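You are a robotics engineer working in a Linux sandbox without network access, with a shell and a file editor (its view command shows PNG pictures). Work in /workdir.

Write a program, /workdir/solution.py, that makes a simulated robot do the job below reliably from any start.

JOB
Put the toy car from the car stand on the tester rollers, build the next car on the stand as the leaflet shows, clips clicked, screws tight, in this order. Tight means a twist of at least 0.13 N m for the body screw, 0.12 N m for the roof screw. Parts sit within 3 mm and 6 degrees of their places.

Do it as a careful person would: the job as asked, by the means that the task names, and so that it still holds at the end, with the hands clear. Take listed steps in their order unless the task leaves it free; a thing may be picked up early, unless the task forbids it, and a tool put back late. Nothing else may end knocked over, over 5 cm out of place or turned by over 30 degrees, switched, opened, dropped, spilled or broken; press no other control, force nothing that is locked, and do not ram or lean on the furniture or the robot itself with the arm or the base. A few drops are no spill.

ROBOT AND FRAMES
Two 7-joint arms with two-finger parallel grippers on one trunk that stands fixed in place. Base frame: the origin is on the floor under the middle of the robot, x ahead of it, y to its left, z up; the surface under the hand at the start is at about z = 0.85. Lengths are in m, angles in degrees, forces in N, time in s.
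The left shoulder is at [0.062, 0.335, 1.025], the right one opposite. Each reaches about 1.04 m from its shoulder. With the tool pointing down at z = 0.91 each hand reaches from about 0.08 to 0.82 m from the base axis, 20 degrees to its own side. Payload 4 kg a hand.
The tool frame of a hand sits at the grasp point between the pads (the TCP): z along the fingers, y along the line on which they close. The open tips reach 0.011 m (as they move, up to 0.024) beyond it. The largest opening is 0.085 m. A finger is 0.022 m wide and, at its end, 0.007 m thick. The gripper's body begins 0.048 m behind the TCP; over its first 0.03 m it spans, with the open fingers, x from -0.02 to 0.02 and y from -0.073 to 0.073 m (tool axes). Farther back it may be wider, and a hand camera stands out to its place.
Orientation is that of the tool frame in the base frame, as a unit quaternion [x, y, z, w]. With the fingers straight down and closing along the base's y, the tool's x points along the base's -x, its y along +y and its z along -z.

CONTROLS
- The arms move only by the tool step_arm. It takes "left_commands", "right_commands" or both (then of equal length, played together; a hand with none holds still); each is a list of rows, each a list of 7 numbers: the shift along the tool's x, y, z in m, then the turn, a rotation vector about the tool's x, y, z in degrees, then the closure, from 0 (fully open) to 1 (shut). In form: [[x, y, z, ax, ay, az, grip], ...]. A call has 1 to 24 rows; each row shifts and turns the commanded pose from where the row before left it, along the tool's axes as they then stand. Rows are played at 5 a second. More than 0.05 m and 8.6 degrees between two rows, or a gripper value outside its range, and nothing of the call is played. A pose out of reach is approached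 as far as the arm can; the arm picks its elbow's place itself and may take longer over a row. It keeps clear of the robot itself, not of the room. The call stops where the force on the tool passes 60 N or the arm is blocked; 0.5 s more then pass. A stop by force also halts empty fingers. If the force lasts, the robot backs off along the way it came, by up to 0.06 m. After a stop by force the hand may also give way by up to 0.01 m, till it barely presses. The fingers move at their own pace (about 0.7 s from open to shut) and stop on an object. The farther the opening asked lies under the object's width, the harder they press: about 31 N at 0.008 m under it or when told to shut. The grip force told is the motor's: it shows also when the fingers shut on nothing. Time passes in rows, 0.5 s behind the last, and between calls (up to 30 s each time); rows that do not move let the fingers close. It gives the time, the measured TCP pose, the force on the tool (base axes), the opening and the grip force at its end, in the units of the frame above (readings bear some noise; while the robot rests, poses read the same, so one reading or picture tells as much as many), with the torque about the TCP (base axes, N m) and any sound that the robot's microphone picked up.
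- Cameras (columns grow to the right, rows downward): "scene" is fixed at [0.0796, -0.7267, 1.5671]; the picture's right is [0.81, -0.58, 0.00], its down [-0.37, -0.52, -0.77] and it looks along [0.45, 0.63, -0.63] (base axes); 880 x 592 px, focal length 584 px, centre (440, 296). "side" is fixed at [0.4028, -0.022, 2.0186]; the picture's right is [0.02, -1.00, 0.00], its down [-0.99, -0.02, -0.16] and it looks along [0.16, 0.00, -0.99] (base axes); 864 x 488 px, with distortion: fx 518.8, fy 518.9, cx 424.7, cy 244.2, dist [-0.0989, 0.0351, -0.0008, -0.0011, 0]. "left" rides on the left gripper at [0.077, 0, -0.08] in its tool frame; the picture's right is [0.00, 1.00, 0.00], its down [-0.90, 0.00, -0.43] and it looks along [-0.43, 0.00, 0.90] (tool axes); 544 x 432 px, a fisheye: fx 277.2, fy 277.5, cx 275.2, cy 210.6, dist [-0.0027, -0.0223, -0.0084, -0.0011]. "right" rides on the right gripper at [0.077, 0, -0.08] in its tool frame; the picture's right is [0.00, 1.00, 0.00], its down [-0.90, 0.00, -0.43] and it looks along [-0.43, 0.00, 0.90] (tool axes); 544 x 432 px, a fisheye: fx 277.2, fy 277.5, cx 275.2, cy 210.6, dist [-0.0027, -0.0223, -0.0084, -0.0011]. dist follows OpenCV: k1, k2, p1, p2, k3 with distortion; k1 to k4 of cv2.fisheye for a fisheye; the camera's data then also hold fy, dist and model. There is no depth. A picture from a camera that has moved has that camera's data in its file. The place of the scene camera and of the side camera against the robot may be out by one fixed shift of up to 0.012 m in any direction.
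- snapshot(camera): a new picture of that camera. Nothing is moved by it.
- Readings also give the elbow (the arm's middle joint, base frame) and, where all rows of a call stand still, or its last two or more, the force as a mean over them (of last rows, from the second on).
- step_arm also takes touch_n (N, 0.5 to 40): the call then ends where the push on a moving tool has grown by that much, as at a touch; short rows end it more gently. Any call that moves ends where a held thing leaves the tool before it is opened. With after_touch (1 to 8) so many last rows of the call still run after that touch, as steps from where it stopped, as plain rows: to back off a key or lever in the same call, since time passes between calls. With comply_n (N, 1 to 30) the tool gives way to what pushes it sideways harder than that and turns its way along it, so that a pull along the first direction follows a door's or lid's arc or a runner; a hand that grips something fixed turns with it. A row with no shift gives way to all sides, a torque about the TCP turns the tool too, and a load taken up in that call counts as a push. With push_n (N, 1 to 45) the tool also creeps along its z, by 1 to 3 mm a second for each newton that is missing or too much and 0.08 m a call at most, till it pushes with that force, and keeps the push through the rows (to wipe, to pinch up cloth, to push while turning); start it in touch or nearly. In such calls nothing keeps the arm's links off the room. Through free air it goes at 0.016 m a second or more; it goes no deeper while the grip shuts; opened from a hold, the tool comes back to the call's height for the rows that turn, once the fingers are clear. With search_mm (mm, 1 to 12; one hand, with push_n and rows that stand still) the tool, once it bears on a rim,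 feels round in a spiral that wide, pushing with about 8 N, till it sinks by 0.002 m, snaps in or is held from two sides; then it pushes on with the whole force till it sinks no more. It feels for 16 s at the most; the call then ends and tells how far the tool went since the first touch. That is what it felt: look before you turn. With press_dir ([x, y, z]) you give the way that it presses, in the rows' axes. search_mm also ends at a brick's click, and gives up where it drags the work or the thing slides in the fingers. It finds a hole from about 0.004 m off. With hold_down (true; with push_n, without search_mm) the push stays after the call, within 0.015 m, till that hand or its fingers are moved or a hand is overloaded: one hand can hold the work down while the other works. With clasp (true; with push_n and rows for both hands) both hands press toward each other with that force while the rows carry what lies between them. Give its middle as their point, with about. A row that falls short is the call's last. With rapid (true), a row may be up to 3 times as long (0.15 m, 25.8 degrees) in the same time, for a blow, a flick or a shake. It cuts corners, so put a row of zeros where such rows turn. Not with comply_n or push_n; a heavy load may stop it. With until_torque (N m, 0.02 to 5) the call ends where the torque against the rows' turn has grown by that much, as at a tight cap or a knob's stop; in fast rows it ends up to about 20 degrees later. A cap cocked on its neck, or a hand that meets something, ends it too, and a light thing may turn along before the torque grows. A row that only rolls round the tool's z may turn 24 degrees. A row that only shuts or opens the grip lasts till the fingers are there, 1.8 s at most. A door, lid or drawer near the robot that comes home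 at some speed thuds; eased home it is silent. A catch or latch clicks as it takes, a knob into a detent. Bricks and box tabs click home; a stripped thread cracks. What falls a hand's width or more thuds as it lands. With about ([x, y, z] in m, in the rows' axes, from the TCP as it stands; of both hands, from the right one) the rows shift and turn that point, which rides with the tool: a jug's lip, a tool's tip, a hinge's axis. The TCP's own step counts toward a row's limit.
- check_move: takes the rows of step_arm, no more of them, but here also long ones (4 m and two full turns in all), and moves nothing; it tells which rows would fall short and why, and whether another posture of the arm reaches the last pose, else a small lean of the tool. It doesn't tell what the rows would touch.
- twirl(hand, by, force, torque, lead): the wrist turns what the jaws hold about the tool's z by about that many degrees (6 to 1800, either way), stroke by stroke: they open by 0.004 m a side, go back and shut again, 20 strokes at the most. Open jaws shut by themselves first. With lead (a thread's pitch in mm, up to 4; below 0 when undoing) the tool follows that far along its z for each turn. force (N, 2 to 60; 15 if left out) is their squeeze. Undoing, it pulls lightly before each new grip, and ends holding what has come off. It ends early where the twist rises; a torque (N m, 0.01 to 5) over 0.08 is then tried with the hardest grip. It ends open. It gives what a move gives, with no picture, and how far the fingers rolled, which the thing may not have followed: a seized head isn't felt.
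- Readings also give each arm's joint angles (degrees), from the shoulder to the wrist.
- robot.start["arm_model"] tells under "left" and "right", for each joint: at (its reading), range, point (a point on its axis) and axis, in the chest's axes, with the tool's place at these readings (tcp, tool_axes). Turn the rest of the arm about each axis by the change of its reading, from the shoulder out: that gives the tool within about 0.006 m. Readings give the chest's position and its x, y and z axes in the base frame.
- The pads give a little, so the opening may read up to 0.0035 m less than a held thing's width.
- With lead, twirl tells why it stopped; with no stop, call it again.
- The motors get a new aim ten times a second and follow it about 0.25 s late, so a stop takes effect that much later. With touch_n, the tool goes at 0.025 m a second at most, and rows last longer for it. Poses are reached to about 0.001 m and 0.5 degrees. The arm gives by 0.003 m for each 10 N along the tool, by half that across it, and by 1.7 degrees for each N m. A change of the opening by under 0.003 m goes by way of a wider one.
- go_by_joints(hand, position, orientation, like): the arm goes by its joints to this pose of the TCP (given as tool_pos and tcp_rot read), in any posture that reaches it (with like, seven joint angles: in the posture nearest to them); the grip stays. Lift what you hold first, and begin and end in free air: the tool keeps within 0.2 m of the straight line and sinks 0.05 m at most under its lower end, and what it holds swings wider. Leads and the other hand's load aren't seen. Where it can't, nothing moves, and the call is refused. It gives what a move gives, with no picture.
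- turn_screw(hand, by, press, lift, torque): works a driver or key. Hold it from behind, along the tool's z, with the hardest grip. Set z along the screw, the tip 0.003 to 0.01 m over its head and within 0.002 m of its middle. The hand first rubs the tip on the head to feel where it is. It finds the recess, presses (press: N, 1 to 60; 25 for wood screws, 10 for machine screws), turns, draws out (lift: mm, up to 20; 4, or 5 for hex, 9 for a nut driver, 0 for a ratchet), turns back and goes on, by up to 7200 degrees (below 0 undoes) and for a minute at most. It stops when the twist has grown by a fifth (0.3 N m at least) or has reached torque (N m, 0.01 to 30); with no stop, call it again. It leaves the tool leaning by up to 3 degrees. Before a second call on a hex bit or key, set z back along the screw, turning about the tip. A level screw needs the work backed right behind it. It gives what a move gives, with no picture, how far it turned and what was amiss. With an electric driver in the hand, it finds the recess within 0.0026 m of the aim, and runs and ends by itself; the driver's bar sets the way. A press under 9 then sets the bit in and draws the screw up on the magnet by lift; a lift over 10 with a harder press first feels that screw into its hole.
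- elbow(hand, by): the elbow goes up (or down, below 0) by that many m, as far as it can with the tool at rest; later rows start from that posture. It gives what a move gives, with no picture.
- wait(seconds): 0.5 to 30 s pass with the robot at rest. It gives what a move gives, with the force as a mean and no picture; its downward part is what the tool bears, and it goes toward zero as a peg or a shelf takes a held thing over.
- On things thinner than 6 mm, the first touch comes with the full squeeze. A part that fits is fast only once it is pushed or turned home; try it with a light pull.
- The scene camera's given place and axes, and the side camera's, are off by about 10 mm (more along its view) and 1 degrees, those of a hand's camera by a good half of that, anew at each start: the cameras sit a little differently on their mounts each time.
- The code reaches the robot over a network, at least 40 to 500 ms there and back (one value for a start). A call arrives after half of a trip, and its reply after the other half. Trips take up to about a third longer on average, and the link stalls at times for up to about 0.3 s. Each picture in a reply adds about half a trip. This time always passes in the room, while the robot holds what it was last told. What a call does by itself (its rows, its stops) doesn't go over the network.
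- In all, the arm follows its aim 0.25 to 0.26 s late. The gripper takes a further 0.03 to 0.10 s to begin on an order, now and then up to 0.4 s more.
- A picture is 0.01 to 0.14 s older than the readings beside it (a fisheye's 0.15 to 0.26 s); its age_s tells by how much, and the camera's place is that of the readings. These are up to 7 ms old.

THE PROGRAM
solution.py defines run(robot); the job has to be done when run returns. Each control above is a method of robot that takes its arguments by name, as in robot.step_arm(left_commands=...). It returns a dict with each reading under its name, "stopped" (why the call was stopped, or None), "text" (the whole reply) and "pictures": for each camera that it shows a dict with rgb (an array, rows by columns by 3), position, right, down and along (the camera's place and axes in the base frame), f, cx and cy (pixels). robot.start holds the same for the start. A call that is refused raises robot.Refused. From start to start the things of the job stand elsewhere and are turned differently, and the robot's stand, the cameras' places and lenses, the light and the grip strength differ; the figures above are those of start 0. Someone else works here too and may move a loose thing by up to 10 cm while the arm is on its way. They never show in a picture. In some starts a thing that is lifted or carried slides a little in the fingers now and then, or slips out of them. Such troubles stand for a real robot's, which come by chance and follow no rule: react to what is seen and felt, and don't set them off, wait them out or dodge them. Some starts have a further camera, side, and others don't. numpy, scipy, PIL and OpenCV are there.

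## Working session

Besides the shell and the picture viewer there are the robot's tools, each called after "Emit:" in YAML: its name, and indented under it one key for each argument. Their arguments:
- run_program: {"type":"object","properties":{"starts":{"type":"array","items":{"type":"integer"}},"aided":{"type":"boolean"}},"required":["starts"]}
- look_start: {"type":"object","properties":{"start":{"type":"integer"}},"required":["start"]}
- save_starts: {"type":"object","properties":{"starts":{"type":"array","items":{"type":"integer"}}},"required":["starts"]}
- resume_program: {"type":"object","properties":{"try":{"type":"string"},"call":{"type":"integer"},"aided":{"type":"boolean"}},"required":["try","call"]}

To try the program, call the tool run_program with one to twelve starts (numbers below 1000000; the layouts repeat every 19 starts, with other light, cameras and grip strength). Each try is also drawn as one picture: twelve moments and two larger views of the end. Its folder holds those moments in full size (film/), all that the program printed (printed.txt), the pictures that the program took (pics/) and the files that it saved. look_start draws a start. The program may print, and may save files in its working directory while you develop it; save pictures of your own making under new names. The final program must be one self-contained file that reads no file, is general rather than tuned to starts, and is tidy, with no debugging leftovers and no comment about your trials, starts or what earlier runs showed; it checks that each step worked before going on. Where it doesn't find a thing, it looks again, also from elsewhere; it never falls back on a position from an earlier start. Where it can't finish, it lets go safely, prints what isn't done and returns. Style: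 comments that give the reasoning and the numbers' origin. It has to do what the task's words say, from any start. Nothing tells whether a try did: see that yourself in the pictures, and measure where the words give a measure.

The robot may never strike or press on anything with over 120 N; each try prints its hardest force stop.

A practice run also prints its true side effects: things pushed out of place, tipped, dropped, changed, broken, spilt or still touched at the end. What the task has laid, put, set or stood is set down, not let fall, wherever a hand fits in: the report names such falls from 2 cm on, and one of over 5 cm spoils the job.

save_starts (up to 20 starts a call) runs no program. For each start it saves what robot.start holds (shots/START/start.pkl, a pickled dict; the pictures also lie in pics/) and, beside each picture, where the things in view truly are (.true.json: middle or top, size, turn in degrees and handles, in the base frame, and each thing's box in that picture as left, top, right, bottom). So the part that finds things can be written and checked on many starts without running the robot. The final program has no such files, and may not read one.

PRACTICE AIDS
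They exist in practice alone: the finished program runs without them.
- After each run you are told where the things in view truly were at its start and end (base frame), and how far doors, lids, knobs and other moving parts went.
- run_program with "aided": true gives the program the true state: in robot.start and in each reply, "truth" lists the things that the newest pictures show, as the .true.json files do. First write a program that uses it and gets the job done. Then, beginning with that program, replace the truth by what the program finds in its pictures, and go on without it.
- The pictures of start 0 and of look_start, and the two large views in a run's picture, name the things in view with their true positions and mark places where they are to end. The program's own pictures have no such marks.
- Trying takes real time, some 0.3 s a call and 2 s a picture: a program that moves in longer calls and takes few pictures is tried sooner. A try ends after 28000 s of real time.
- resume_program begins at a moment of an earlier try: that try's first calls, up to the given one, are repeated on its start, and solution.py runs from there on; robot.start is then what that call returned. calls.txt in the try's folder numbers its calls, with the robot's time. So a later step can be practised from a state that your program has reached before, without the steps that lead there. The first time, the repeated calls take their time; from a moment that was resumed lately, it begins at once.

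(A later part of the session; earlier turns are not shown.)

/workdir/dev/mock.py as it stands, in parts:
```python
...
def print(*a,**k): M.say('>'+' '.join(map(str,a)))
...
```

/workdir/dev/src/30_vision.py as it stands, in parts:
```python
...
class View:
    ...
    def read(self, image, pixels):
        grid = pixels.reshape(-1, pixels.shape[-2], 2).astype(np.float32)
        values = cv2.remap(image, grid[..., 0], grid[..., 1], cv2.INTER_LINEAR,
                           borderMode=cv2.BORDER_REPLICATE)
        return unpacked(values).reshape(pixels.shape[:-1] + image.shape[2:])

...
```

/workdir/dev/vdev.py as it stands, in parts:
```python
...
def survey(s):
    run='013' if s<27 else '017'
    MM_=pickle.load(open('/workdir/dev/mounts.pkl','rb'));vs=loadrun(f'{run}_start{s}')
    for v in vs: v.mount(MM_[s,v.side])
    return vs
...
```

```bash
cd /workdir; cat dev/src/70_job.py; cat dev/hook2.py; cat dev/mk.sh
```

```text
# ----------------------------------------------------------------------------
# The job: each part is located, picked, put in its place and checked.
# ----------------------------------------------------------------------------

ATTEMPTS = 8  # for each part; setting it down to take it anew counts as one
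# Where to try, in mm from the place: a peg finds its socket from about 1 mm off. A look precedes each round.
PECKS = [[(0, 0)],
         [(0, 0), (0, 1.2), (0, -1.2), (1.2, 0), (-1.2, 0)],
         [(1.5, 1.5), (-1.5, -1.5), (1.5, -1.5), (-1.5, 1.5)],
         [(0, 2.6), (0, -2.6), (2.6, 0), (-2.6, 0)]]
CRAMPED = 100  # the added cost of a grasp in which a finger may brush something
TIGHT = 0.17  # N m; the job asks for 0.13, and the wrist's reading is noisy by about 0.03


class Move:
    """One carry: arm takes the part, lying at start, with grasp and brings it to end."""

    def __init__(self, cost, arm, grasp, start, end):
        self.cost, self.arm, self.grasp, self.start, self.end = cost, arm, grasp, start, end
        self.final = False  # whether end is the part's place


class Job(Bench):
    def __init__(self, robot):
        super().__init__(robot)
        self.chassis, self.roof = self.parts[1], self.parts[-1].base
        self.origin = None  # where the part in hand was picked

    # Planning

    def stance(self, arm, part, grasp, pose, opening, points):
        """The best way for a hand to hold the part at a pose, as (cost, twin of the pose), or None."""
        floor = min(part.shape.lowest(pose), BENCH + 4 * MM)  # the tray's floor is 4 mm thick
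        solids = hand_solid(grasp.width), hand_solid(opening)
        options = []
        for twin in part.kind.twins(pose):
            tool = twin @ inverse(grasp.hold)
            # Over 62 degrees of lean the wrist would lie on the bench.
            if (tool[2, 2] > -0.47 or solids[0].lowest(tool) < floor + 0.5 * MM
                    or not (arm.reaches(tool) and arm.extends_to(raised(tool, 0.045)))):
                continue
            gap = min(solid.gap(tool, points, 8 * MM) for solid in solids)
            if gap > -2.5 * MM:
                bumps = (solids[1].distance(apply(inverse(tool), part.bumps)) < MM).sum()
                cost = 8 - gap / MM + 4 * bumps + abs(arm.roll(tool) - 180) / 100
                options.append((cost + CRAMPED * (gap < 0.3 * MM), twin))
        return min(options, key=first, default=None)

    def carry(self, part, start, end, points):
        """The best single move from one pose to another, or None."""
        best = None
        for grasp, arm in itertools.product(sorted(part.grasps, key=lambda grasp: grasp.cost), self.arms):
            if best and best.cost < grasp.cost:
                break
            taking = self.stance(arm, part, grasp, start, grasp.opening, points)
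            leaving = taking and self.stance(arm, part, grasp, end, grasp.width + part.leeway, points)
            if leaving and (not best or grasp.cost + taking[0] + leaving[0] < best.cost):
                best = Move(grasp.cost + taking[0] + leaving[0], arm, grasp, taking[1], leaving[1])
        return best

    def moves(self, part):
        """The move to the part's place; then those to a free spot, upright if it can be, from which that gets easier."""
        points = self.obstacles(part)
        move = self.carry(part, part.pose, part.goal, points) if upright(part.pose) else None
        if move:
            move.final = True
            yield move
        spots = self.free_spots(part)
        for rest in part.kind.rests:
            if tilt_of(rest) > tilt_of(part.pose) + 30:
                continue
            for spot, pose in itertools.product(spots, part.kind.turned(rest, 45)):
                pose = shifted(pose, [*spot, BENCH])
                goal = part.goal if upright(rest) else shifted(part.kind.rests[0], [*spot, BENCH])
                move = self.carry(part, part.pose, pose, points)
                onward = move and self.carry(part, pose, goal, points)
                if onward and onward.cost < CRAMPED:
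                    yield move

    def plan(self, part):
        """The first move with room for the fingers; failing that, the least cramped one."""
        cramped = []
        for move in self.moves(part):
            if move.cost < CRAMPED:
                return move
            cramped.append(move)
        if not cramped:
            raise Trouble("no hand can get at it")
        return min(cramped, key=lambda move: move.cost)

    # Picking and setting down

    def pick(self, part, move, views, score):
        arm, grasp = move.arm, move.grasp
        arm.set_opening(grasp.opening * MM)
        tool = move.start @ inverse(grasp.hold)
        above = apply(move.start, part.shape.corners)[:, 2].max() - hand_solid(grasp.opening).lowest(tool) + 4 * MM
        view = self.look_from(arm, raised(tool, above + 0.012))
        tool = self.confirm(part, move.start, view, views, score) @ inverse(grasp.hold)
        arm.settle(raised(tool, above))
        if arm.feel(above, 5, 0.003):
            # The tips swing down a little as they close.
            arm.rise(1.5 * MM)
            if arm.tool[2, 3] > tool[2, 3] + 4 * MM:
                tips = [(x, side * (grasp.opening / 2 + 3), finger_reach(grasp.opening * MM) / MM + 1)
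                        for x in (-8, 0, 8) for side in (-1, 1)]
                part.bumps = np.vstack([part.bumps, apply(arm.tool, np.array(tips) * MM)])
                raise Trouble("a finger came down on something")
        arm.open_to(0)
        if arm.width < 2 * MM or abs(arm.width / MM - grasp.width) > 5:
            arm.open_to(grasp.opening * MM)
            raise Trouble("the fingers did not close on it")
        # Closing centres and aligns the part between the pads; along them it stays where it was.
        along = (inverse(arm.tool) @ tool)[:3, 3] * [1, 0, 1]
        arm.load, arm.hold, arm.gripped = part, frame(along) @ grasp.hold, arm.width
        self.origin = part.pose = arm.tool @ arm.hold
        part.bumps = part.bumps[:0]
        arm.rise(0.04)

    def confirm(self, part, pose, view, views, score):
        """Check in the last view before the grasp that the part still lies at pose, and refine that."""
        kind, others = part.kind, self.known(part)
        tilt = kind.tilt if upright(pose) else 3
        seen, quality = fit(kind.shape, pose, [view], (3, 3, 0.3, tilt, tilt, 5), (4, 3, 2), others)
        moved = np.linalg.norm(apply(seen, kind.shape.middle) - apply(pose, kind.shape.middle))
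        if moved > 3 * MM or quality * colour_match(kind, seen, [view], others) < 0.5 * score:
            # A pose that a second search has borne out is not doubted again.
            if part.doubted is None or flat_distance(part.doubted[:3, 3], pose[:3, 3]) > 3 * MM:
                part.doubted = pose
                raise Trouble("it is no longer where it was seen")
        return fit(kind.shape, pose, [view, *views], (2, 2, 0.5, tilt, tilt, 3), (2, 2), others)[0]

    def release(self, arm):
        part, arm.load = arm.load, None
        part.pose = arm.tool @ arm.hold
        arm.open_to(arm.width + part.leeway * MM)
        arm.rise(0.045, rest=True)

    def set_down(self, arm, pose):
        self.travel(arm, raised(pose @ inverse(arm.hold), 0.02))
        if not arm.feel(0.035, 3, 0.002):
            raise Trouble("there was nothing to set it on")
        self.release(arm)

    # Fitting

    def track(self, view, held=(), wrenched=False):
        """The new car creeps on its stand under each push, and by millimetres when a screw is tightened."""
        built = [part for part in self.parts[1:] if part.fixed]
        if self.roof.base in built:
            built = built[built.index(self.roof.base):]  # the body hides the rest
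        if built:
            car = Group([(part.shape, inverse(self.chassis.pose) @ part.pose) for part in built])
            pose = slide(car, self.chassis.pose, [view], (3, 6, 0), held) if wrenched else self.chassis.pose
            self.move_car(fit(car, pose, [view], (2, 2, 0.1, 0.05, 0.05, 1.5), (4, 3, 2, 2), held)[0])

    def move_car(self, pose):
        """Note that the chassis, with all that is on it, now stands at pose."""
        shift = levelled(pose, 0) @ inverse(levelled(self.chassis.pose, 0))
        for part in self.parts[1:]:
            if part.fixed:
                part.pose = shift @ part.pose

    def follow_slip(self, arm, view):
        """A part may slide down between the pads on its way, by as much as they reach under its top."""
        shape, pose = arm.load.shape, view.tool @ arm.hold
        depth = apply(pose, shape.corners)[:, 2].max() - hand_solid(round(arm.width / MM)).lowest(view.tool)
        drop = sag(shape, pose, view, min(depth - MM, 9 * MM))
        if drop > 1.2 * MM:
            arm.hold = inverse(view.tool) @ raised(pose, -drop)

    def press_in(self, arm, part):
        """Lower the part until it bears. Returns whether it has gone home."""
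        touched = arm.feel(part.entry + 0.02, part.push, 0.0015)
        high = (arm.tool @ arm.hold)[2, 3] - part.goal[2, 3]
        if not part.clips:
            return touched and high < part.missed
        if "snap" not in arm.heard and high < part.missed:
            arm.feel(0.012, 25, 0.001)
        part.clicked = "snap" in arm.heard
        return part.clicked

    def insert(self, part, move):
        arm, base = move.arm, part.base
        place = inverse(base.pose) @ move.end

        def tool_over(height, x=0.0, y=0.0):
            return raised(base.pose @ offset(x, y) @ place @ inverse(arm.hold), part.entry + height)

        arm.heard = ""
        self.travel(arm, tool_over(0.014), rest=True)
        for pecks in PECKS:
            view = arm.look()
            self.follow_slip(arm, view)
            self.track(view, [(part.shape, view.tool @ arm.hold)])
            for x, y in pecks:
                arm.settle(tool_over(3 * MM, x, y), 0.4 * MM)
                if self.press_in(arm, part):
                    self.release(arm)
                    part.pose = base.pose @ place
                    return self.check_place(part, arm.look())
                arm.rise(max(3 * MM, tool_over(3 * MM)[2, 3] - arm.tool[2, 3]))
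            arm.move(tool_over(0.014), step=0.015, rest=True)
        raise Trouble("it did not go in")

    def check_place(self, part, view):
        """Mark the part as fixed if the view shows it in its place."""
        others = self.known(part)
        pose, quality = fit(part.shape, part.pose, [view], (3, 3, 0.1, 0.05, 0.05, 4), (4, 3, 2, 2), others)
        if quality * colour_match(part.kind, pose, [view], others) < 0.1:
            raise Trouble("it is not to be seen in its place")
        if part.base not in self.parts:
            part.pose = pose
        part.fixed = True
        self.track(view)

    def tighten(self, screw):
        """Run a screw down in quick, light strokes, then pull it tight with twirl."""
        arm, sweep, expected = self.left, screw.sweep, THREAD / PITCH * 360
        # The tips stand 22 mm over the screw's foot once it is home, which leaves them 6 mm of its head.
        point = screw.goal[:3, 3] + UP * ((22 - THREAD) * MM + finger_reach(15 * MM))
        middle, start = (hand_pose(point, yaw_of(screw.goal) + 270 + back) for back in (0, sweep))
        arm.set_opening(0.026)
        self.travel(arm, raised(middle, 0.02))
        arm.settle(raised(middle, 0.014))
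        if arm.feel(0.014, 5, 0.003):
            raise Trouble("a finger came down on something")
        arm.set_opening(0.02)
        arm.move(start)
        arm.heard, turned = "", 0
        # Asked for 3 mm under the head's width, the pads slip long before the thread could strip.
        while turned < 1.5 * expected and (stroke := arm.ratchet(2 * sweep, 0.012, 0.08)):
            turned += stroke
        for _ in range(int(max(expected - turned, 360) / sweep)):
            arm.move(start)
            stopped = arm.call("twirl", hand=arm.side, by=2 * sweep, force=15, torque=TIGHT, lead=PITCH)["stopped"]
            arm.aim = arm.tool
            arm.set_opening(max(arm.width, 0.02))
            if stopped:
                break
        arm.move(middle)
        arm.rise(0.045, rest=True)
        screw.pose = raised(screw.goal, -THREAD * MM)
        self.track(arm.look(), wrenched=True)
        if "crack" in arm.heard or "rose to the torque" not in str(stopped):
            raise Trouble("it did not get tight")

    def straighten(self):
        """Tightening turns the car within the stand's play: if it shows, take it by the roof and centre it."""
        arm, chassis = self.left, self.chassis
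        grasp = Grasp((0, 0, 1.5), 270, 0, 56, 70)
        if chassis.misplacement(chassis.goal) > 0.5:
            tool = self.roof.pose @ inverse(grasp.hold)
            arm.set_opening(grasp.opening * MM)
            self.travel(arm, raised(tool, 0.02))
            arm.feel(0.02, 5, 0.003)
            arm.open_to(0)
            arm.move(chassis.goal @ inverse(chassis.pose) @ tool, step=0.001)
            arm.open_to(grasp.opening * MM)
            arm.rise(0.045, rest=True)
            self.move_car(chassis.goal)
            self.track(arm.look(), wrenched=True)
        return chassis.misplacement(chassis.goal) <= 0.5

    # The whole job

    def let_go(self, arm):
        """After trouble: put back what the hand still holds, and lift it clear."""
        with contextlib.suppress(Trouble):
            if arm.holding:
                arm.rise(0.03)
                self.set_down(arm, self.origin)
        with contextlib.suppress(Trouble):
            if arm.holding:
                # There is no way back: set it on whatever is under it.
                arm.feel(arm.aim[2, 3] - BENCH, 3, 0.004)
                self.release(arm)
        with contextlib.suppress(Trouble):
            if arm.load:
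                part, arm.load, lost = arm.load, None, arm.tool @ arm.hold
                fell_back = flat_distance(lost[:3, 3], self.origin[:3, 3]) < 0.015
                part.pose = self.origin if fell_back else levelled(lost, BENCH)
                arm.open_to(arm.width + 0.01)
            if arm.aim[2, 3] < 1.0:
                arm.move(arm.drawn_in(raised(arm.aim, 0.04)), step=0.015)

    def bring(self, part):
        """One attempt to get a part to its place; it may end at a free spot on the way there."""
        if self.driver.pose is None or part.base.pose is None:
            return self.survey()
        views, score = self.locate(part)
        if part.misplacement(part.goal) < 1 and part.clicked == part.clips:
            part.fixed = True
            return
        move = self.plan(part)
        self.pick(part, move, views, score)
        if move.final:
            self.insert(part, move)
        else:
            self.set_down(move.arm, move.end)

    def mount(self, part):
        """Returns whether the part is now fast in its place."""
        if not part.fixed:
            self.bring(part)
        if part.fixed and part.sweep:
            self.tighten(part)
        return part.fixed

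    def park(self):
        for arm in self.arms:
            self.travel(arm, arm.park)
        return True

    def persist(self, name, step):
        """Repeat a step until it tells that it has worked. Returns whether it did."""
        for _ in range(ATTEMPTS):
            try:
                if step():
                    return True
            except Trouble as trouble:
                print(f"{name}: {trouble}")
                for arm in self.arms:
                    self.let_go(arm)
        return False

    def run(self):
        todo = [(part.name, functools.partial(self.mount, part)) for part in self.parts]
        todo.append(("centring the new car", self.straighten))
        undone = [name for name, _ in itertools.dropwhile(lambda step: self.persist(*step), todo)]
        if not self.persist("parking", self.park):
            undone.append("parking the hands")
        print("not done: " + ", ".join(undone) if undone else "all done")


def run(robot):
    Job(robot).run()

# ---- dev hooks: logging and picture saving
import pickle, time, re, sys, traceback
np.set_printoptions(suppress=True,precision=1,linewidth=200)
LOG=open('log.txt','w');NCALL=[0];TRUTH={};T0=time.time();JOB=[None];CLK=[0]
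NAMES={'old car':'toy car','ballast ring':'ballast weight','horn':'horn unit','left seat':'bucket seat','right seat':'bucket seat','body':'body shell','roof':'roof panel','front body screw':'body screw','rear body screw':'body screw'}
def log(*a): print(*a,file=LOG,flush=True)
def pp(T): return f'{T[:3,3]*1000} y{yaw_of(T):.1f}'+(f' t{tilt_of(T):.1f}' if tilt_of(T)>.25 else '')
def vs(name,shape,T):
    c=apply(T,shape.middle);xs=TRUTH.get(NAMES.get(name,name))
    if not xs: return ''
    x=min(xs,key=lambda x:np.linalg.norm(np.array(x.get('centre',x.get('top')))-c));p=np.array(x.get('centre',x.get('top')))
    return f" <true-est {(p-c)@T[:3,:3]*1000} y{wrap(x.get('yaw',0)-yaw_of(T)):.0f} t{x.get('tilt',0)}>"
_call=Arm.call
def _logged(self,control,**k):
    o=_call(self,control,**k);NCALL[0]+=1;CLK[0]=o.get('clock',CLK[0])
    if o.get('truth'):
        t=o['truth'];t=t['things'] if isinstance(t,dict) else t;TRUTH.clear()
        for x in t: TRUTH.setdefault(x['name'],[]).append(x)
    if control=='snapshot':
        T=self.tool;pic=dict(o['pictures'][k['camera']]);J=JOB[0]
        pickle.dump(dict(pic=pic,pose=(T[:3,3],T[:3,:3]),width=self.width,mount=np.eye(4) if self.mount is None else self.mount,truth=o.get('truth'),side=self.side,
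            state=J and {t.name:(t.pose,t.fixed) for t in [*J.things,J.stand]},tray=J and J.tray,load=self.load and self.load.name,hold=self.hold,by=[f.name for f in traceback.extract_stack()[-6:-2]]),open(f'v{NCALL[0]:04d}.pkl','wb'))
        log(f'#{NCALL[0]} snap');return o
    extra=' '.join(l for l in o['text'].split('\n') if not l.startswith(('left_','right_','chest','clock','left joints','right joints')))
    extra=re.sub(r'stopped in row \d+ \((left|right) hand\): the force on the tool changed by as much as was asked; the commanded pose now lies on the row.s line, as far along as the tool got','TOUCH',extra)
    lean,yaw=lean_and_yaw(self.tool);s=self.side
    log(f"#{NCALL[0]} {CLK[0]:.0f}s {s[0]}",'' if control=='step_arm' else control,{a:b for a,b in k.items() if 'commands' not in a and a!='hand'} or '',self.tool[:3,3]*1000,f'y{yaw:.1f}',lean[:2],'F',o[s+'_force'],'Tz',o[s+'_ft_torque'][2],'w',round(self.width*1000,1),o[s+'_grip_force'],
        'J',np.round(o[s+'_joint angles']).astype(int),vs(self.load.name,self.load.shape,self.tool@self.hold) if self.load else '',extra)
    return o
Arm.call=_logged
_fit,_cm,_find,_cal,_ft,_sag=fit,colour_match,find,calibrate,find_tray,sag
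def fit(shape,pose,views,*a,**k):
    T,q=_fit(shape,pose,views,*a,**k);who=sys._getframe(1).f_code.co_name
    if who=='track':
        J=JOB[0];D=inverse(J.chassis.pose)@T;p=J.roof.base if J.roof.base.fixed else J.chassis
        log(f'  TRACK q{q:.2f} moved {D[:2,3]*1000} {yaw_of(D):.1f}'+vs(p.name,p.shape,T@inverse(J.chassis.pose)@p.pose))
    elif who in('confirm','check_place'):
        name=[t.name for t in [*JOB[0].things,JOB[0].stand] if t.shape is shape][0];D=inverse(pose)@T
        log(f'  FIT {who} {name} q{q:.2f} moved {(apply(D,shape.middle)-shape.middle)*1000} r{turn_vector(D[:3,:3])}'+vs(name,shape,T))
    return T,q
def colour_match(*a):
    m=_cm(*a);who=sys._getframe(1).f_code.co_name
    if who in('confirm','check_place'): log(f'  COL {who} {m:.2f}')
    return m
def find(kind,*a,**k):
    f=_find(kind,*a,**k);name=[t.name for t in [*JOB[0].things,JOB[0].stand] if t.kind is kind][0]
    log('  FIND',name,' | '.join(f'{s:.2f} {pp(T)}' for s,T in f[:3]));return f
def find_tray(*a):
    T=_ft(*a);log('  FIND tray',None if T is None else pp(T));return T
def calibrate(v):
    M,n=_cal(v);log('  MOUNT',CAMERA[:3,:3]@M[:3,3]*1000,n);return M,n
def wrapm(cls,name,after=None,before=None):
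    f=getattr(cls,name)
    def g(self,*a,**k):
        if before: before(self,*a,**k)
        r=f(self,*a,**k)
        if after: after(self,r,*a,**k)
        return r
    setattr(cls,name,g)
wrapm(Job,'run',before=lambda J:JOB.__setitem__(0,J),after=lambda J,r:log('END',CLK[0],'s real',round(time.time()-T0)))
wrapm(Job,'persist',before=lambda J,n,s:log(f'== {n} at #{NCALL[0]} {CLK[0]:.0f}s real {time.time()-T0:.0f}'))
wrapm(Job,'straighten',before=lambda J:log('  CAR',pp(inverse(J.stand.pose)@J.chassis.pose)),after=lambda J,r:log('  CAR',r,pp(inverse(J.stand.pose)@J.chassis.pose),'stand',pp(J.stand.pose)))
wrapm(Bench,'study',after=lambda J,r,p,g:log(f'  STUDY {p.name} {r[0]:.2f} {pp(r[1])} from {pp(inverse(g)@r[1])} n{len(r[2])}'+vs(p.name,p.shape,r[1])))
wrapm(Job,'plan',after=lambda J,m,p:log(f'  PLAN {m.arm.side} g{p.grasps.index(m.grasp)} c{m.cost:.1f}','final' if m.final else 'RELAY '+pp(m.end)))
wrapm(Job,'press_in',after=lambda J,r,A,p:log(f'  PRESS {p.name} {r}',(inverse(p.goal)@A.tool@A.hold)[:3,3]*1000,A.heard))
wrapm(Job,'follow_slip',before=lambda J,A,v:(setattr(A,'h0',A.hold),log('  HOLD'+vs(A.load.name,A.load.shape,v.tool@A.hold))),after=lambda J,r,A,v:A.h0 is A.hold or log('  SLIP',pp(inverse(A.h0)@A.hold)))
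wrapm(Arm,'unwind',before=lambda A:log('  UNWIND',A.side,A.reply[A.side+'_joint angles']))
_ti=Trouble.__init__
def _t(self,*a): _ti(self,*a);log('  TROUBLE',*a)
Trouble.__init__=_t
_run=run
def run(robot):
    try: _run(robot)
    except Exception: log(traceback.format_exc());print(traceback.format_exc()[-400:])
cd /workdir; cat dev/src/*.py dev/hook2.py > solution.py
```

```bash
cd /workdir; cat dev/mock.py; cat dev/vdev.py; ls dev; ls runs | tail -30; df -h /workdir | tail -1; free -m
```

```text
"""Kinematic mock: tests the job's logic, reach and clearance with faked vision. usage: mock.py start [trouble seed]"""
exec(open('/workdir/dev/vdev.py').read())
import time,traceback
cv2.setNumThreads(1)
NAMES={'old car':'toy car','ballast ring':'ballast weight','horn':'horn unit','left seat':'bucket seat','right seat':'bucket seat','body':'body shell','roof':'roof panel','front body screw':'body screw','rear body screw':'body screw'}
def world(s):
    V=survey(s);tr=truths(V);c=tr['toy car'][0];c=frame([c[0,3],c[1,3],.8903],yaw=-35);tr['toy car']=[c]
    tr['tester']=[frame([c[0,3]+.198,c[1,3]-.307,.85],yaw=-90)];tr['driver']=[frame([c[0,3]+.049,c[1,3]-.457,.85])]
    if s==27:
        i=int(np.argmin([flat_distance(T[:3,3],(.54,.183)) for T in tr['body screw']]))
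        tr['body screw'][i]=frame([.54,.183,.865],turn([105,0,0]))@frame([0,0,-.014])
    return V,tr
class Obj:
    def __init__(s,name,kind,pose): s.name,s.kind,s.shape,s.pose,s.fixed,s.turn=name,kind,kind.shape,pose,False,0
class Mock:
    class Refused(Exception): pass
    def __init__(m,s,seed):
        m.V,m.tr=world(s);m.rng=np.random.default_rng(seed or 0);m.trouble=bool(seed);m.clock=0;m.warn=[];m.calls=0
        m.T={'left':hand_pose([.3477,.1443,1.2018],0),'right':hand_pose([.3428,-.1552,1.2098],0)};m.w={'left':.085,'right':.085};m.held={'left':None,'right':None}
        m.start=m.reply('');m.blank=np.zeros((432,544,3),np.uint8)
    def bind(m,job):
        m.job=job;m.objs=[];m.stand=frame([*m.tr['toy car'][0][:2,3],STAND_TOP],yaw=-35)
        for t in job.things: m.objs.append(Obj(t.name,t.kind,m.tr[NAMES.get(t.name,t.name)].pop(0)))
    def reply(m,text,stopped=None):
        o={'text':text,'stopped':stopped,'clock':m.clock}
        for s in m.T: o[s+'_tool_pos']=m.T[s][:3,3].tolist();o[s+'_tcp_rot']=Rotation.from_matrix(m.T[s][:3,:3]).as_quat().tolist();o[s+'_gripper_width']=m.w[s];w=apply(m.T[s],-WRIST*UP);g=1 if s=='left' else -1;o[s+'_joint angles']=[-g*np.degrees(np.arctan2(w[1]-.335*g,w[0]-.062))]*7
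        return o
    def say(m,t):
        if t not in m.warn[-3:]: m.warn.append(t)
    def goal(m,part):
        b=m.stand if part.base.name=='stand' else [o for o in m.objs if o.name==part.base.name][0].pose
        return b@part.place
    def grip(m,s,ask):
        T=m.T[s]
        if m.held[s]:
            if ask>m.w[s]+.001:
                o=m.held[s][0];m.held[s]=None;m.w[s]=ask
                if not o.fixed and abs(o.shape.lowest(o.pose)-.852)>.004: m.say(f'{o.name} released at {o.shape.lowest(o.pose):.3f}')
            return
        if ask<m.w[s]:
            for o in m.objs:
                p=apply(inverse(T)@o.pose,o.shape.crust);p=p[(abs(p[:,0])<.0107)&(p[:,2]<finger_reach(m.w[s]*.8)-.0003)&(p[:,2]>-.02)&(abs(p[:,1])<m.w[s]/2+.001)]
                if o.name=='body' and any(x.name=='roof' and x.fixed for x in m.objs) or o.fixed and 'screw' in o.name and m.w[s]>.05: continue
                if len(p)>1 and np.ptp(p[:,1])>ask:
                    m.w[s]=np.ptp(p[:,1])
                    if not o.fixed: m.held[s]=(o,frame([0,-(p[:,1].max()+p[:,1].min())/2,0])@inverse(T)@o.pose)
                    return
        m.w[s]=ask
    def fall(m,o,xy):
        rest=o.kind.rests[m.rng.integers(len(o.kind.rests))]
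        for k in range(100):
            P=shifted(frame(yaw=m.rng.uniform(0,360))@rest,[*(xy+m.rng.uniform(-1,1,2)*min(.07,.01*k)),.85])
            if P[0,3]>.27 and P[0,3]<.62 and P[1,3]>-.48 and all(x is o or o.shape.gap(P,apply(x.pose,x.shape.crust)*[1,1,0]+[0,0,.856])>.02 for x in m.objs): break
        o.pose=P;m.say(f'[trouble {o.name} -> {P[:2,3]*1000} tilt {tilt_of(P):.0f}]')
    def step_arm(m,left_commands=None,right_commands=None,touch_n=None,until_torque=None):
        s='left' if left_commands else 'right';rows=left_commands or right_commands;arm=getattr(m.job,s);m.calls+=1
        assert 1<=len(rows)<=24;m.clock+=.8;text=''
        for r in rows:
            sh,an=np.linalg.norm(r[:3]),np.linalg.norm(r[3:6])
            if sh>.05 or an>(24.001 if r[:5]==[0]*5 else 8.6) or not 0<=r[6]<=1: raise AssertionError(f'bad row {r}')
        for r in rows:
            m.clock+=.2;m.grip(s,.085*(1-r[6]));N=m.T[s]@frame(r[:3],turn(r[3:6]))
            line=N[:3,3]-WRIST*N[:3,2]-arm.shoulder;L=np.linalg.norm(line)
            if L>.735 or L<.24: m.say(f'out of reach {s} {N[:3,3]} {L:.3f}');return m.reply('hand out of reach')
            f=turn(unit(np.cross(UP,line))*np.degrees(np.arccos((L*L+FOREARM**2-UPPER_ARM**2)/(2*L*FOREARM))))@unit(line)
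            if f@N[:3,2]<np.cos(np.radians(118)): m.say(f'bend {s} {N[:3,3]}')
            h=m.held[s]
            if until_torque and r[5]>0:
                o=min(m.objs,key=lambda o:flat_distance(o.pose[:3,3],N[:3,3])+('screw' not in o.name));o.turn+=r[5]
                if o.turn>1500: m.T[s]=N;return m.reply('','torque')
            if h and touch_n:
                o=h[0];P=N@h[1];part=arm.load;G=m.goal(part);d=flat_distance(P[:3,3],G[:3,3])
                z=P[2,3]-(G[2,3] if d<.001 else G[2,3]+part.entry) if d<.02 else o.shape.lowest(P)-.852
                if z<0:
                    m.T[s]=raised(N,-z);o.pose=m.T[s]@h[1]
                    if d<.001: o.fixed=True;o.pose=min(o.kind.twins(G),key=lambda t:np.linalg.norm(t-o.pose));text='heard: snap'*part.clips
                    return m.reply(text,'touch')
            m.T[s]=N
            if h:
                h[0].pose=N@h[1] if not h[0].fixed else h[0].pose
                if m.trouble and not touch_n and len(h[0].kind.rests)>1 and np.linalg.norm(r[:3])>.02 and m.rng.random()<.01:
                    m.held[s]=None;m.w[s]=0;m.fall(h[0],N[:2,3]);return m.reply('','a held thing left')
            for o in m.objs:
                if h and o is h[0]: continue
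                if np.linalg.norm(o.pose[:3,3]-N[:3,3])>.45: continue
                if m.trouble and not o.fixed and len(o.kind.rests)>1 and np.linalg.norm(o.pose[:3,3]-N[:3,3])<.1 and N[2,3]>.93 and m.rng.random()<.004: m.fall(o,o.pose[:2,3]+m.rng.uniform(-.06,.06,2))
                pts=apply(o.pose,o.shape.crust);g=hand_solid(int(round(m.w[s]*1000))).gap(N,pts)
                if g<-.0012 and not(o.fixed and 'screw' in o.name and not touch_n and np.linalg.norm(r[:3])<.002) or o.name=='driver' and g<.012: m.say(f'{s} hand hits {o.name} {g*1000:.0f} (doing {getattr(m,"doing","")})')
                if h and not touch_n and not h[0].fixed and h[0].name!='body' and h[0].shape.gap(h[0].pose,pts)<-.001: m.say(f'{h[0].name} hits {o.name}')
        return m.reply(text)
    def twirl(m,hand,by,force,torque,lead):
        m.clock+=6;m.T[hand]=m.T[hand]@frame(yaw=by/2);m.w[hand]=.0225;return m.reply('','the twist at the wrist rose to the torque asked for')
    def snapshot(m,camera):
        m.clock+=.5;C=m.T[camera]@CAMERA
        return {'text':'','stopped':None,'pictures':{camera:dict(rgb=m.blank,right=C[:3,0],down=C[:3,1],along=C[:3,2],f=277,cx=275,cy=210,dist=[0]*4)}}
def noisy(P): return shifted(P,M.rng.normal(0,.0002,3))
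def mid(o,P): return apply(P,o.shape.middle)
def near(shape,pose,lim):
    o=min((o for o in M.objs if o.shape is shape),key=lambda o:np.linalg.norm(mid(o,o.pose)-mid(o,pose)))
    P=o.pose
    if o.kind.symmetry==ROUND: P=P@frame(yaw=yaw_of(inverse(P)@pose))
    else: P=min(o.kind.twins(P),key=lambda t:np.linalg.norm(t-pose))
    return (noisy(P),.6) if np.linalg.norm(mid(o,P)-mid(o,pose))<lim else (pose,.1)
def fit(shape,pose,views,slack,*a,**k): return near(CHASSIS if isinstance(shape,Group) else shape,pose,.006)
def slide(shape,pose,*a): return pose
def sag(*a): return 0
def find_tray(v,a): return frame([M.stand[0,3]-.191,M.stand[1,3]-.357,BENCH])
def refine(kind,pose,views,others=()): return near(kind.shape,pose,.01)[::-1] if len(best_views(views,apply(pose,kind.shape.middle),5,others))>1 else (0,pose)
def colour_match(*a): return .9
def calibrate(v): return np.eye(4),200
def find(kind,views,area,others=()):
    return [(.6,noisy(o.pose)) for o in M.objs if o.kind is kind and area[0]<o.pose[0,3]<area[1] and area[2]<o.pose[1,3]<area[3] and len(best_views(views,mid(o,o.pose),5))>1 and not any(sh is o.shape and np.linalg.norm(P[:3,3]-o.pose[:3,3])<.008 for sh,P in others)]
_fs=Bench.free_spots
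def fs(self,part): self.overview=M.V;return _fs(self,part)
Bench.free_spots=fs
_plan=Job.plan
def plan(self,part):
    t=time.time();M.doing=part.name;mv=_plan(self,part);g=part.grasps.index(mv.grasp)
    if not mv.final or mv.cost>14 or g>3 or time.time()-t>5: M.say(f"{part.name}:{mv.arm.side[0]} g{g} c{mv.cost:.0f}"+('' if mv.final else f' relay->{np.round(mv.end[:2,3]*1000)} t{tilt_of(mv.end):.0f}')+f' {time.time()-t:.0f}s')
    return mv
Job.plan=plan
print_=print
def print(*a,**k): M.say('>'+' '.join(map(str,a)))
for arg in sys.argv[1:]:
    s,seed=(list(map(int,arg.split(':')))+[0])[:2];t=time.time()
    M=Mock(s,seed);J=Job(M);M.bind(J)
    try: J.run()
    except Exception: traceback.print_exc()
    print_(f'== {arg} clock {M.clock:.0f} calls {M.calls} cpu {time.time()-t:.0f}:',' | '.join(M.warn),flush=True)
import glob,pickle,sys,os
_src=''.join(open(f).read() for f in sorted(glob.glob('/workdir/dev/src/*.py')))
exec(compile(_src,'src','exec'))
np.set_printoptions(suppress=True,precision=2,linewidth=170)
def mnt(t,r): return frame(CAMERA[:3,:3].T@np.array(t)/1000,turn(r))
M0={'left':mnt([-9.48,.07,4.45],[-.41,-.29,-.66]),'right':mnt([-.45,.67,11.9],[-.33,-.37,.34])}
M10={'left':mnt([4.75,5.5,-1.0],[-.21,-.17,.3])}
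M4={'left':mnt([-5.1,.6,12],[-.04,-.68,.2]),'right':mnt([-4.5,-1.95,-1],[.2,.18,-.15])}
def load(f,m=None):
    d=pickle.load(open('/workdir/runs/'+f+'.pkl','rb'));return View(d['pic'],d['pose'][0],d.get('width') or 0.085,m if m is not None else d['mount'])
def draw(v,items,sc=5,pad=15,gam=0.7,size=None,others=()):
    px=np.vstack([v.project(apply(p,s.corners)) for s,p in items])
    lo=np.maximum(px.min(0)-pad,0).astype(int);hi=np.minimum(px.max(0)+pad,v.size).astype(int)
    if (hi-lo<4).any(): return np.zeros((10,10,3),np.uint8)
    if size: sc=size/max(hi-lo)
    im=(255*(v.rgb[lo[1]:hi[1],lo[0]:hi[0],::-1]/255.)**gam).astype(np.uint8)
    im=cv2.resize(im,None,fx=sc,fy=sc,interpolation=cv2.INTER_CUBIC)
    for s,p in items:
        for q in v.edges(s,p,[*others,*[i for i in items if i[0] is not s]])[1]:
            cv2.circle(im,tuple(np.round(((q-lo+.5)*sc-.5)*8).astype(int)),8,(255,0,255),-1,cv2.LINE_AA,3)
    return im
def sheet(ims,cols,out='/workdir/dev/a.png'):
    H=max(i.shape[0] for i in ims);W=max(i.shape[1] for i in ims)
    ims=[np.pad(i,((0,H-i.shape[0]),(0,W-i.shape[1]),(0,0))) for i in ims]
    while len(ims)%cols: ims.append(np.zeros_like(ims[0]))
    cv2.imwrite(out,np.vstack([np.hstack(ims[i:i+cols]) for i in range(0,len(ims),cols)]))
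def pp(T): return f'{T[:3,3]*1000} yaw {yaw_of(T):.2f} tilt {tilt_of(T):.2f}'
def loadrun(run,side=None):
    out=[]
    for f in sorted(glob.glob(f'/workdir/runs/{run}/v*.pkl')):
        d=pickle.load(open(f,'rb'))
        if side and d['side']!=side: continue
        v=View(d['pic'],d['pose'][0],d['width'],d['mount']);v.side=d['side'];v.truth=d['truth'];v.file=f;out.append(v)
    return out
def pm(M): return f'{CAMERA[:3,:3]@M[:3,3]*1000} {turn_vector(M[:3,:3])}'
def survey(s):
    run='013' if s<27 else '017'
    MM_=pickle.load(open('/workdir/dev/mounts.pkl','rb'));vs=loadrun(f'{run}_start{s}')
    for v in vs: v.mount(MM_[s,v.side])
    return vs
def truths(vs):
    out={}
    for v in vs:
        t=v.truth
        if not t: continue
        for x in (t['things'] if isinstance(t,dict) else t):
            c=x.get('centre',x.get('top'));out[x['name'],tuple(c)]=x
    res={}
    for (n,c),x in out.items():
        res.setdefault(n,[]).append(frame([c[0],c[1],x['foot_top_z'][0] if 'foot_top_z' in x else c[2]],yaw=x.get('yaw',0)))
    return res
def nearest(vs,T,n=6,shape=None):
    c=T[:3,3]+[0,0,0.01];ok=[v for v in vs if v.sees(c)[0]]
    return sorted(ok,key=lambda v:np.linalg.norm(v.eye-c))[:n]
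a.png
b.png
ba.py
c.png
camlib.py
e1.py
e1_old012.py
e1_old016.py
e2.py
hook.py
hook2.py
lg.sh
lib0.py
lib1.py
mk.sh
mock.py
mosaic.py
mounts.pkl
sheet.py
src
src_019
src_old0
sum2.py
t1.py
t10.py
t11.py
t12.py
t13.py
t2.py
t3.py
t4.py
t5.py
t6.py
t7.py
t8.py
t9.py
truth.py
vdev.py
x0.py
x1.py
017_start29
017_start30
017_start31
017_start32
017_start33
017_start34
017_start35
017_start36
017_start37
018_start0
019_start38
019_start39
019_start40
019_start41
019_start42
019_start43
019_start44
019_start45
019_start46
019_start47
019_start48
019_start49
020_start50
020_start51
020_start52
020_start53
020_start54
020_start55
020_start56
020_start57
/dev/vda        252G  4.1G   78G   5% /
               total        used        free      shared  buff/cache   available
Mem:            3984         370        3354          13         494        3614
Swap:              0           0           0
```

```bash
cd /workdir; cp -r dev/src dev/src_020; for d in runs/020_start*; do echo -n "$d: "; grep "PRESS" $d/log.txt | awk '{n=$2; if($3!="True"&&$3!="False") n=$2"_"$3; c[n]++} END{for(k in c) if(c[k]>1) printf "%s=%d ",k,c[k]; print ""}'; done; grep -h -B3 "slipped" runs/019*/log.txt runs/020*/log.txt | grep "^#" | cut -c1-230 | head -50
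```

```text
runs/020_start50: ballast_ring=2 
runs/020_start51: rear_body=112 body=2 ballast_ring=2 
runs/020_start52: 
runs/020_start53: ballast_ring=2 
runs/020_start54: 
runs/020_start55: 
runs/020_start56: ballast_ring=15 
runs/020_start57: motor_axle=28 
#177 snap
#178 509s l   [ 439.  -125.7  946.7] y89.1 [ 0.3 -0. ] F [0.6, 0.4, 0.6] Tz -0.03 w 0.0 28.3 stopped in row 5 (left hand): the held thing left the tool; the commanded pose is now the measured one
#203 snap
#204 573s l   [ 439.6 -124.4  946.7] y89.2 [ 0.2 -0. ] F [-0.1, 1.2, 0.2] Tz 0.03 w 0.1 20.7 stopped in row 5 (left hand): the held thing left the tool; the commanded pose is now the measured one
#60 163s r  {'touch_n': 5} [646.9 156.1 951. ] y-125.2 [ 36.9 -25.8] F [-1.1, 0.4, 0.4] Tz -0.01 w 75.0 0.1 J [ 28  43 -10  78 -30  19  47]  
#61 165s r   [647.2 156.1 952.3] y-125.1 [ 37.1 -26. ] F [0.0, 0.6, 2.4] Tz -0.02 w 56.4 36.1 J [ 28  43 -10  79 -30  18  48]  
#62 168s r   [646.5 156.  992.9] y-125.1 [ 37.2 -26. ] F [-0.4, -0.3, -1.0] Tz -0.04 w 0.2 28.9 J [ 30  40  -7  76 -29  24  44]  <true-est [ -2.8  -1.8 -42.6] y-1 t0> stopped in row 5 (right hand): the held thing left the tool; th
#235 577s l   [ 327.5 -197.3  895. ] y-146.4 [-0.3  0. ] F [-0.1, -0.2, 1.3] Tz -0.03 w 4.8 33.7 J [  58   46  -10   66    7   68 -101]  
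#236 579s l   [ 327.7 -197.1  935.2] y-146.4 [-0.3  0. ] F [-0.1, -0.1, -0.3] Tz 0.01 w 4.8 33.4 J [  58   44  -10   63    7   74 -101]  <true-est [ 0.  -0.5  2. ] y0 t1> 
#237 581s l   [ 398.1 -115.3 1008.1] y-160.4 [-0.2 -0.3] F [3.0, 2.8, -0.6] Tz 0.01 w 0.3 28.7 J [ 47  37 -12  63   7  81 -77]  <true-est [336.8 170.7 -69.2] y-54 t0> heard: thud, thud stopped in row 8 (left hand): the held thing 
#371 890s r  {'touch_n': 5} [ 441.4 -308.9  915.7] y-89.7 [45.2  0. ] F [0.3, -0.1, -0.6] Tz -0.01 w 66.9 0.2 J [-30  33  -4 107 -40  69 142]  
#372 892s r   [ 441.7 -308.9  915.8] y-89.8 [45.2 -0. ] F [0.4, 0.2, 0.4] Tz 0.01 w 51.7 34.7 J [-30  33  -4 107 -40  69 142]  
#373 894s r   [ 441.5 -308.9  956.3] y-89.8 [45.1 -0.1] F [0.0, 1.3, -0.8] Tz -0.03 w 0.1 23.5 J [-29  29  -2 105 -40  75 138]  <true-est [  2.2  14.5 -40.3] y-2 t0> stopped in row 5 (right hand): the held thing left the tool; the
#103 270s l  {'touch_n': 5} [ 505.  -175.6  899. ] y179.8 [ 0.5 -0.2] F [0.6, -0.5, -0.2] Tz 0.01 w 31.3 0.0 J [ 54  59  19  37 -16  85 -43]  
#104 272s l   [ 505.  -175.5  899.8] y179.9 [ 0.3 -0.3] F [0.1, 0.8, 0.6] Tz -0.03 w 22.1 41.1 J [ 54  59  19  37 -16  85 -43]  
#105 274s l   [ 505.8 -175.5  939.6] y179.9 [ 0.3 -0.3] F [0.8, 0.1, 0.6] Tz -0.02 w 0.0 30.0 J [ 53  59  19  30 -15  92 -44]  <true-est [ 10.1  -6.9 -31.9] y0 t6> stopped in row 5 (left hand): the held thing left the tool; the co
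#313 788s l   [ 515.3 -177.1  900.9] y-178.9 [ 0.  -0.9] F [0.7, 0.3, -0.7] Tz 0.05 w 22.0 40.2 J [ 48  60  -1  34   1  85 -50]  
#314 790s l   [ 515.6 -177.2  940.5] y-178.9 [ 0.  -0.9] F [0.1, -0.1, -0.6] Tz 0.04 w 22.0 40.8 J [ 48  60   0  27   1  92 -49]  <true-est [-0.5 -4.4  5.5] y-0 t6> 
#315 793s l   [580.5   5.8 983.6] y166.2 [ 0.5 -0.8] F [2.2, 4.1, 0.0] Tz 0.01 w 0.0 33.1 J [ 31  45  -4  50   4  84 -20]  <true-est [ 35.1 -26.3 -95.8] y-37 t97> stopped in row 9 (left hand): the held thing left the tool; the com
```

```bash
cd /workdir; cat > /tmp/t.py <<'E'
exec(open('/workdir/dev/vdev.py').read())
import collections
allr=collections.defaultdict(list)
for s in range(19,38):
    V=survey(s);out={}
    for v in V:
        t=v.truth
        if not t: continue
        for x in (t['things'] if isinstance(t,dict) else t):
            c=x.get('centre',x.get('top'));out[x['name'],tuple(np.round(c,3))]=x
    car=[c for (n,c) in out if n=='toy car'][0];tray=np.array([car[0]-.191,car[1]-.357,.85])
    for (n,c),x in out.items(): allr[n].append((np.array(c)-tray)*1000)
for n,a in allr.items():
    a=np.array(a);print(f'{n:28s} n{len(a):3d} min {a.min(0).round()} max {a.max(0).round()}')
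E
python3 /tmp/t.py
```

```text
toy car                      n 19 min [191. 357.  65.] max [191. 357.  65.]
tester rollers               n 19 min [389.  50.  49.] max [389.  50.  49.]
chassis                      n 19 min [-97. 143.  14.] max [ 34. 346.  28.]
ballast weight               n 19 min [-127. -274.    8.] max [ 83. 424.  12.]
body shell                   n 19 min [  45. -150.   30.] max [  45. -150.   30.]
front axle                   n 19 min [43. 55. 28.] max [43. 55. 28.]
motor axle                   n 19 min [ 43. -10.  29.] max [ 43. -10.  29.]
dashboard                    n 19 min [-131. -282.   17.] max [ 5. -9. 21.]
horn unit                    n 19 min [-136. -201.    8.] max [ 77. 391.  12.]
bucket seat                  n 38 min [-134. -275.   17.] max [ 68. 213.  21.]
roof panel                   n 19 min [ -47. -208.   19.] max [ -47. -207.   19.]
body screw                   n 38 min [-135.  -69.   14.] max [104. 423.  18.]
roof screw                   n 26 min [-133.  -80.   14.] max [205. 386.  92.]
front right wheel            n 19 min [133. 338.  47.] max [133. 338.  47.]
car roof                     n 22 min [164. 179.   3.] max [201. 371.  91.]
front axle right wheel       n 19 min [ 6. 55. 23.] max [ 6. 55. 23.]
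front axle left wheel        n 17 min [80. 55. 23.] max [80. 55. 23.]
lot card                     n 13 min [  -1. -440.    0.] max [  -1. -440.    0.]
motor axle right wheel       n 19 min [ 6. -6. 23.] max [ 6. -6. 23.]
bonnet screw                 n 18 min [172. 330.  73.] max [172. 330.  73.]
motor axle left wheel        n 10 min [80. -6. 23.] max [80. -6. 23.]
spare wheel                  n 14 min [ 161. -238.   10.] max [ 162. -200.   10.]
direction switch             n 15 min [ 219. -100.  189.] max [ 220. -100.  189.]
rear right wheel             n  2 min [190. 420.  47.] max [190. 420.  47.]
start button                 n  4 min [223.  80.  37.] max [223.  80.  37.]
```

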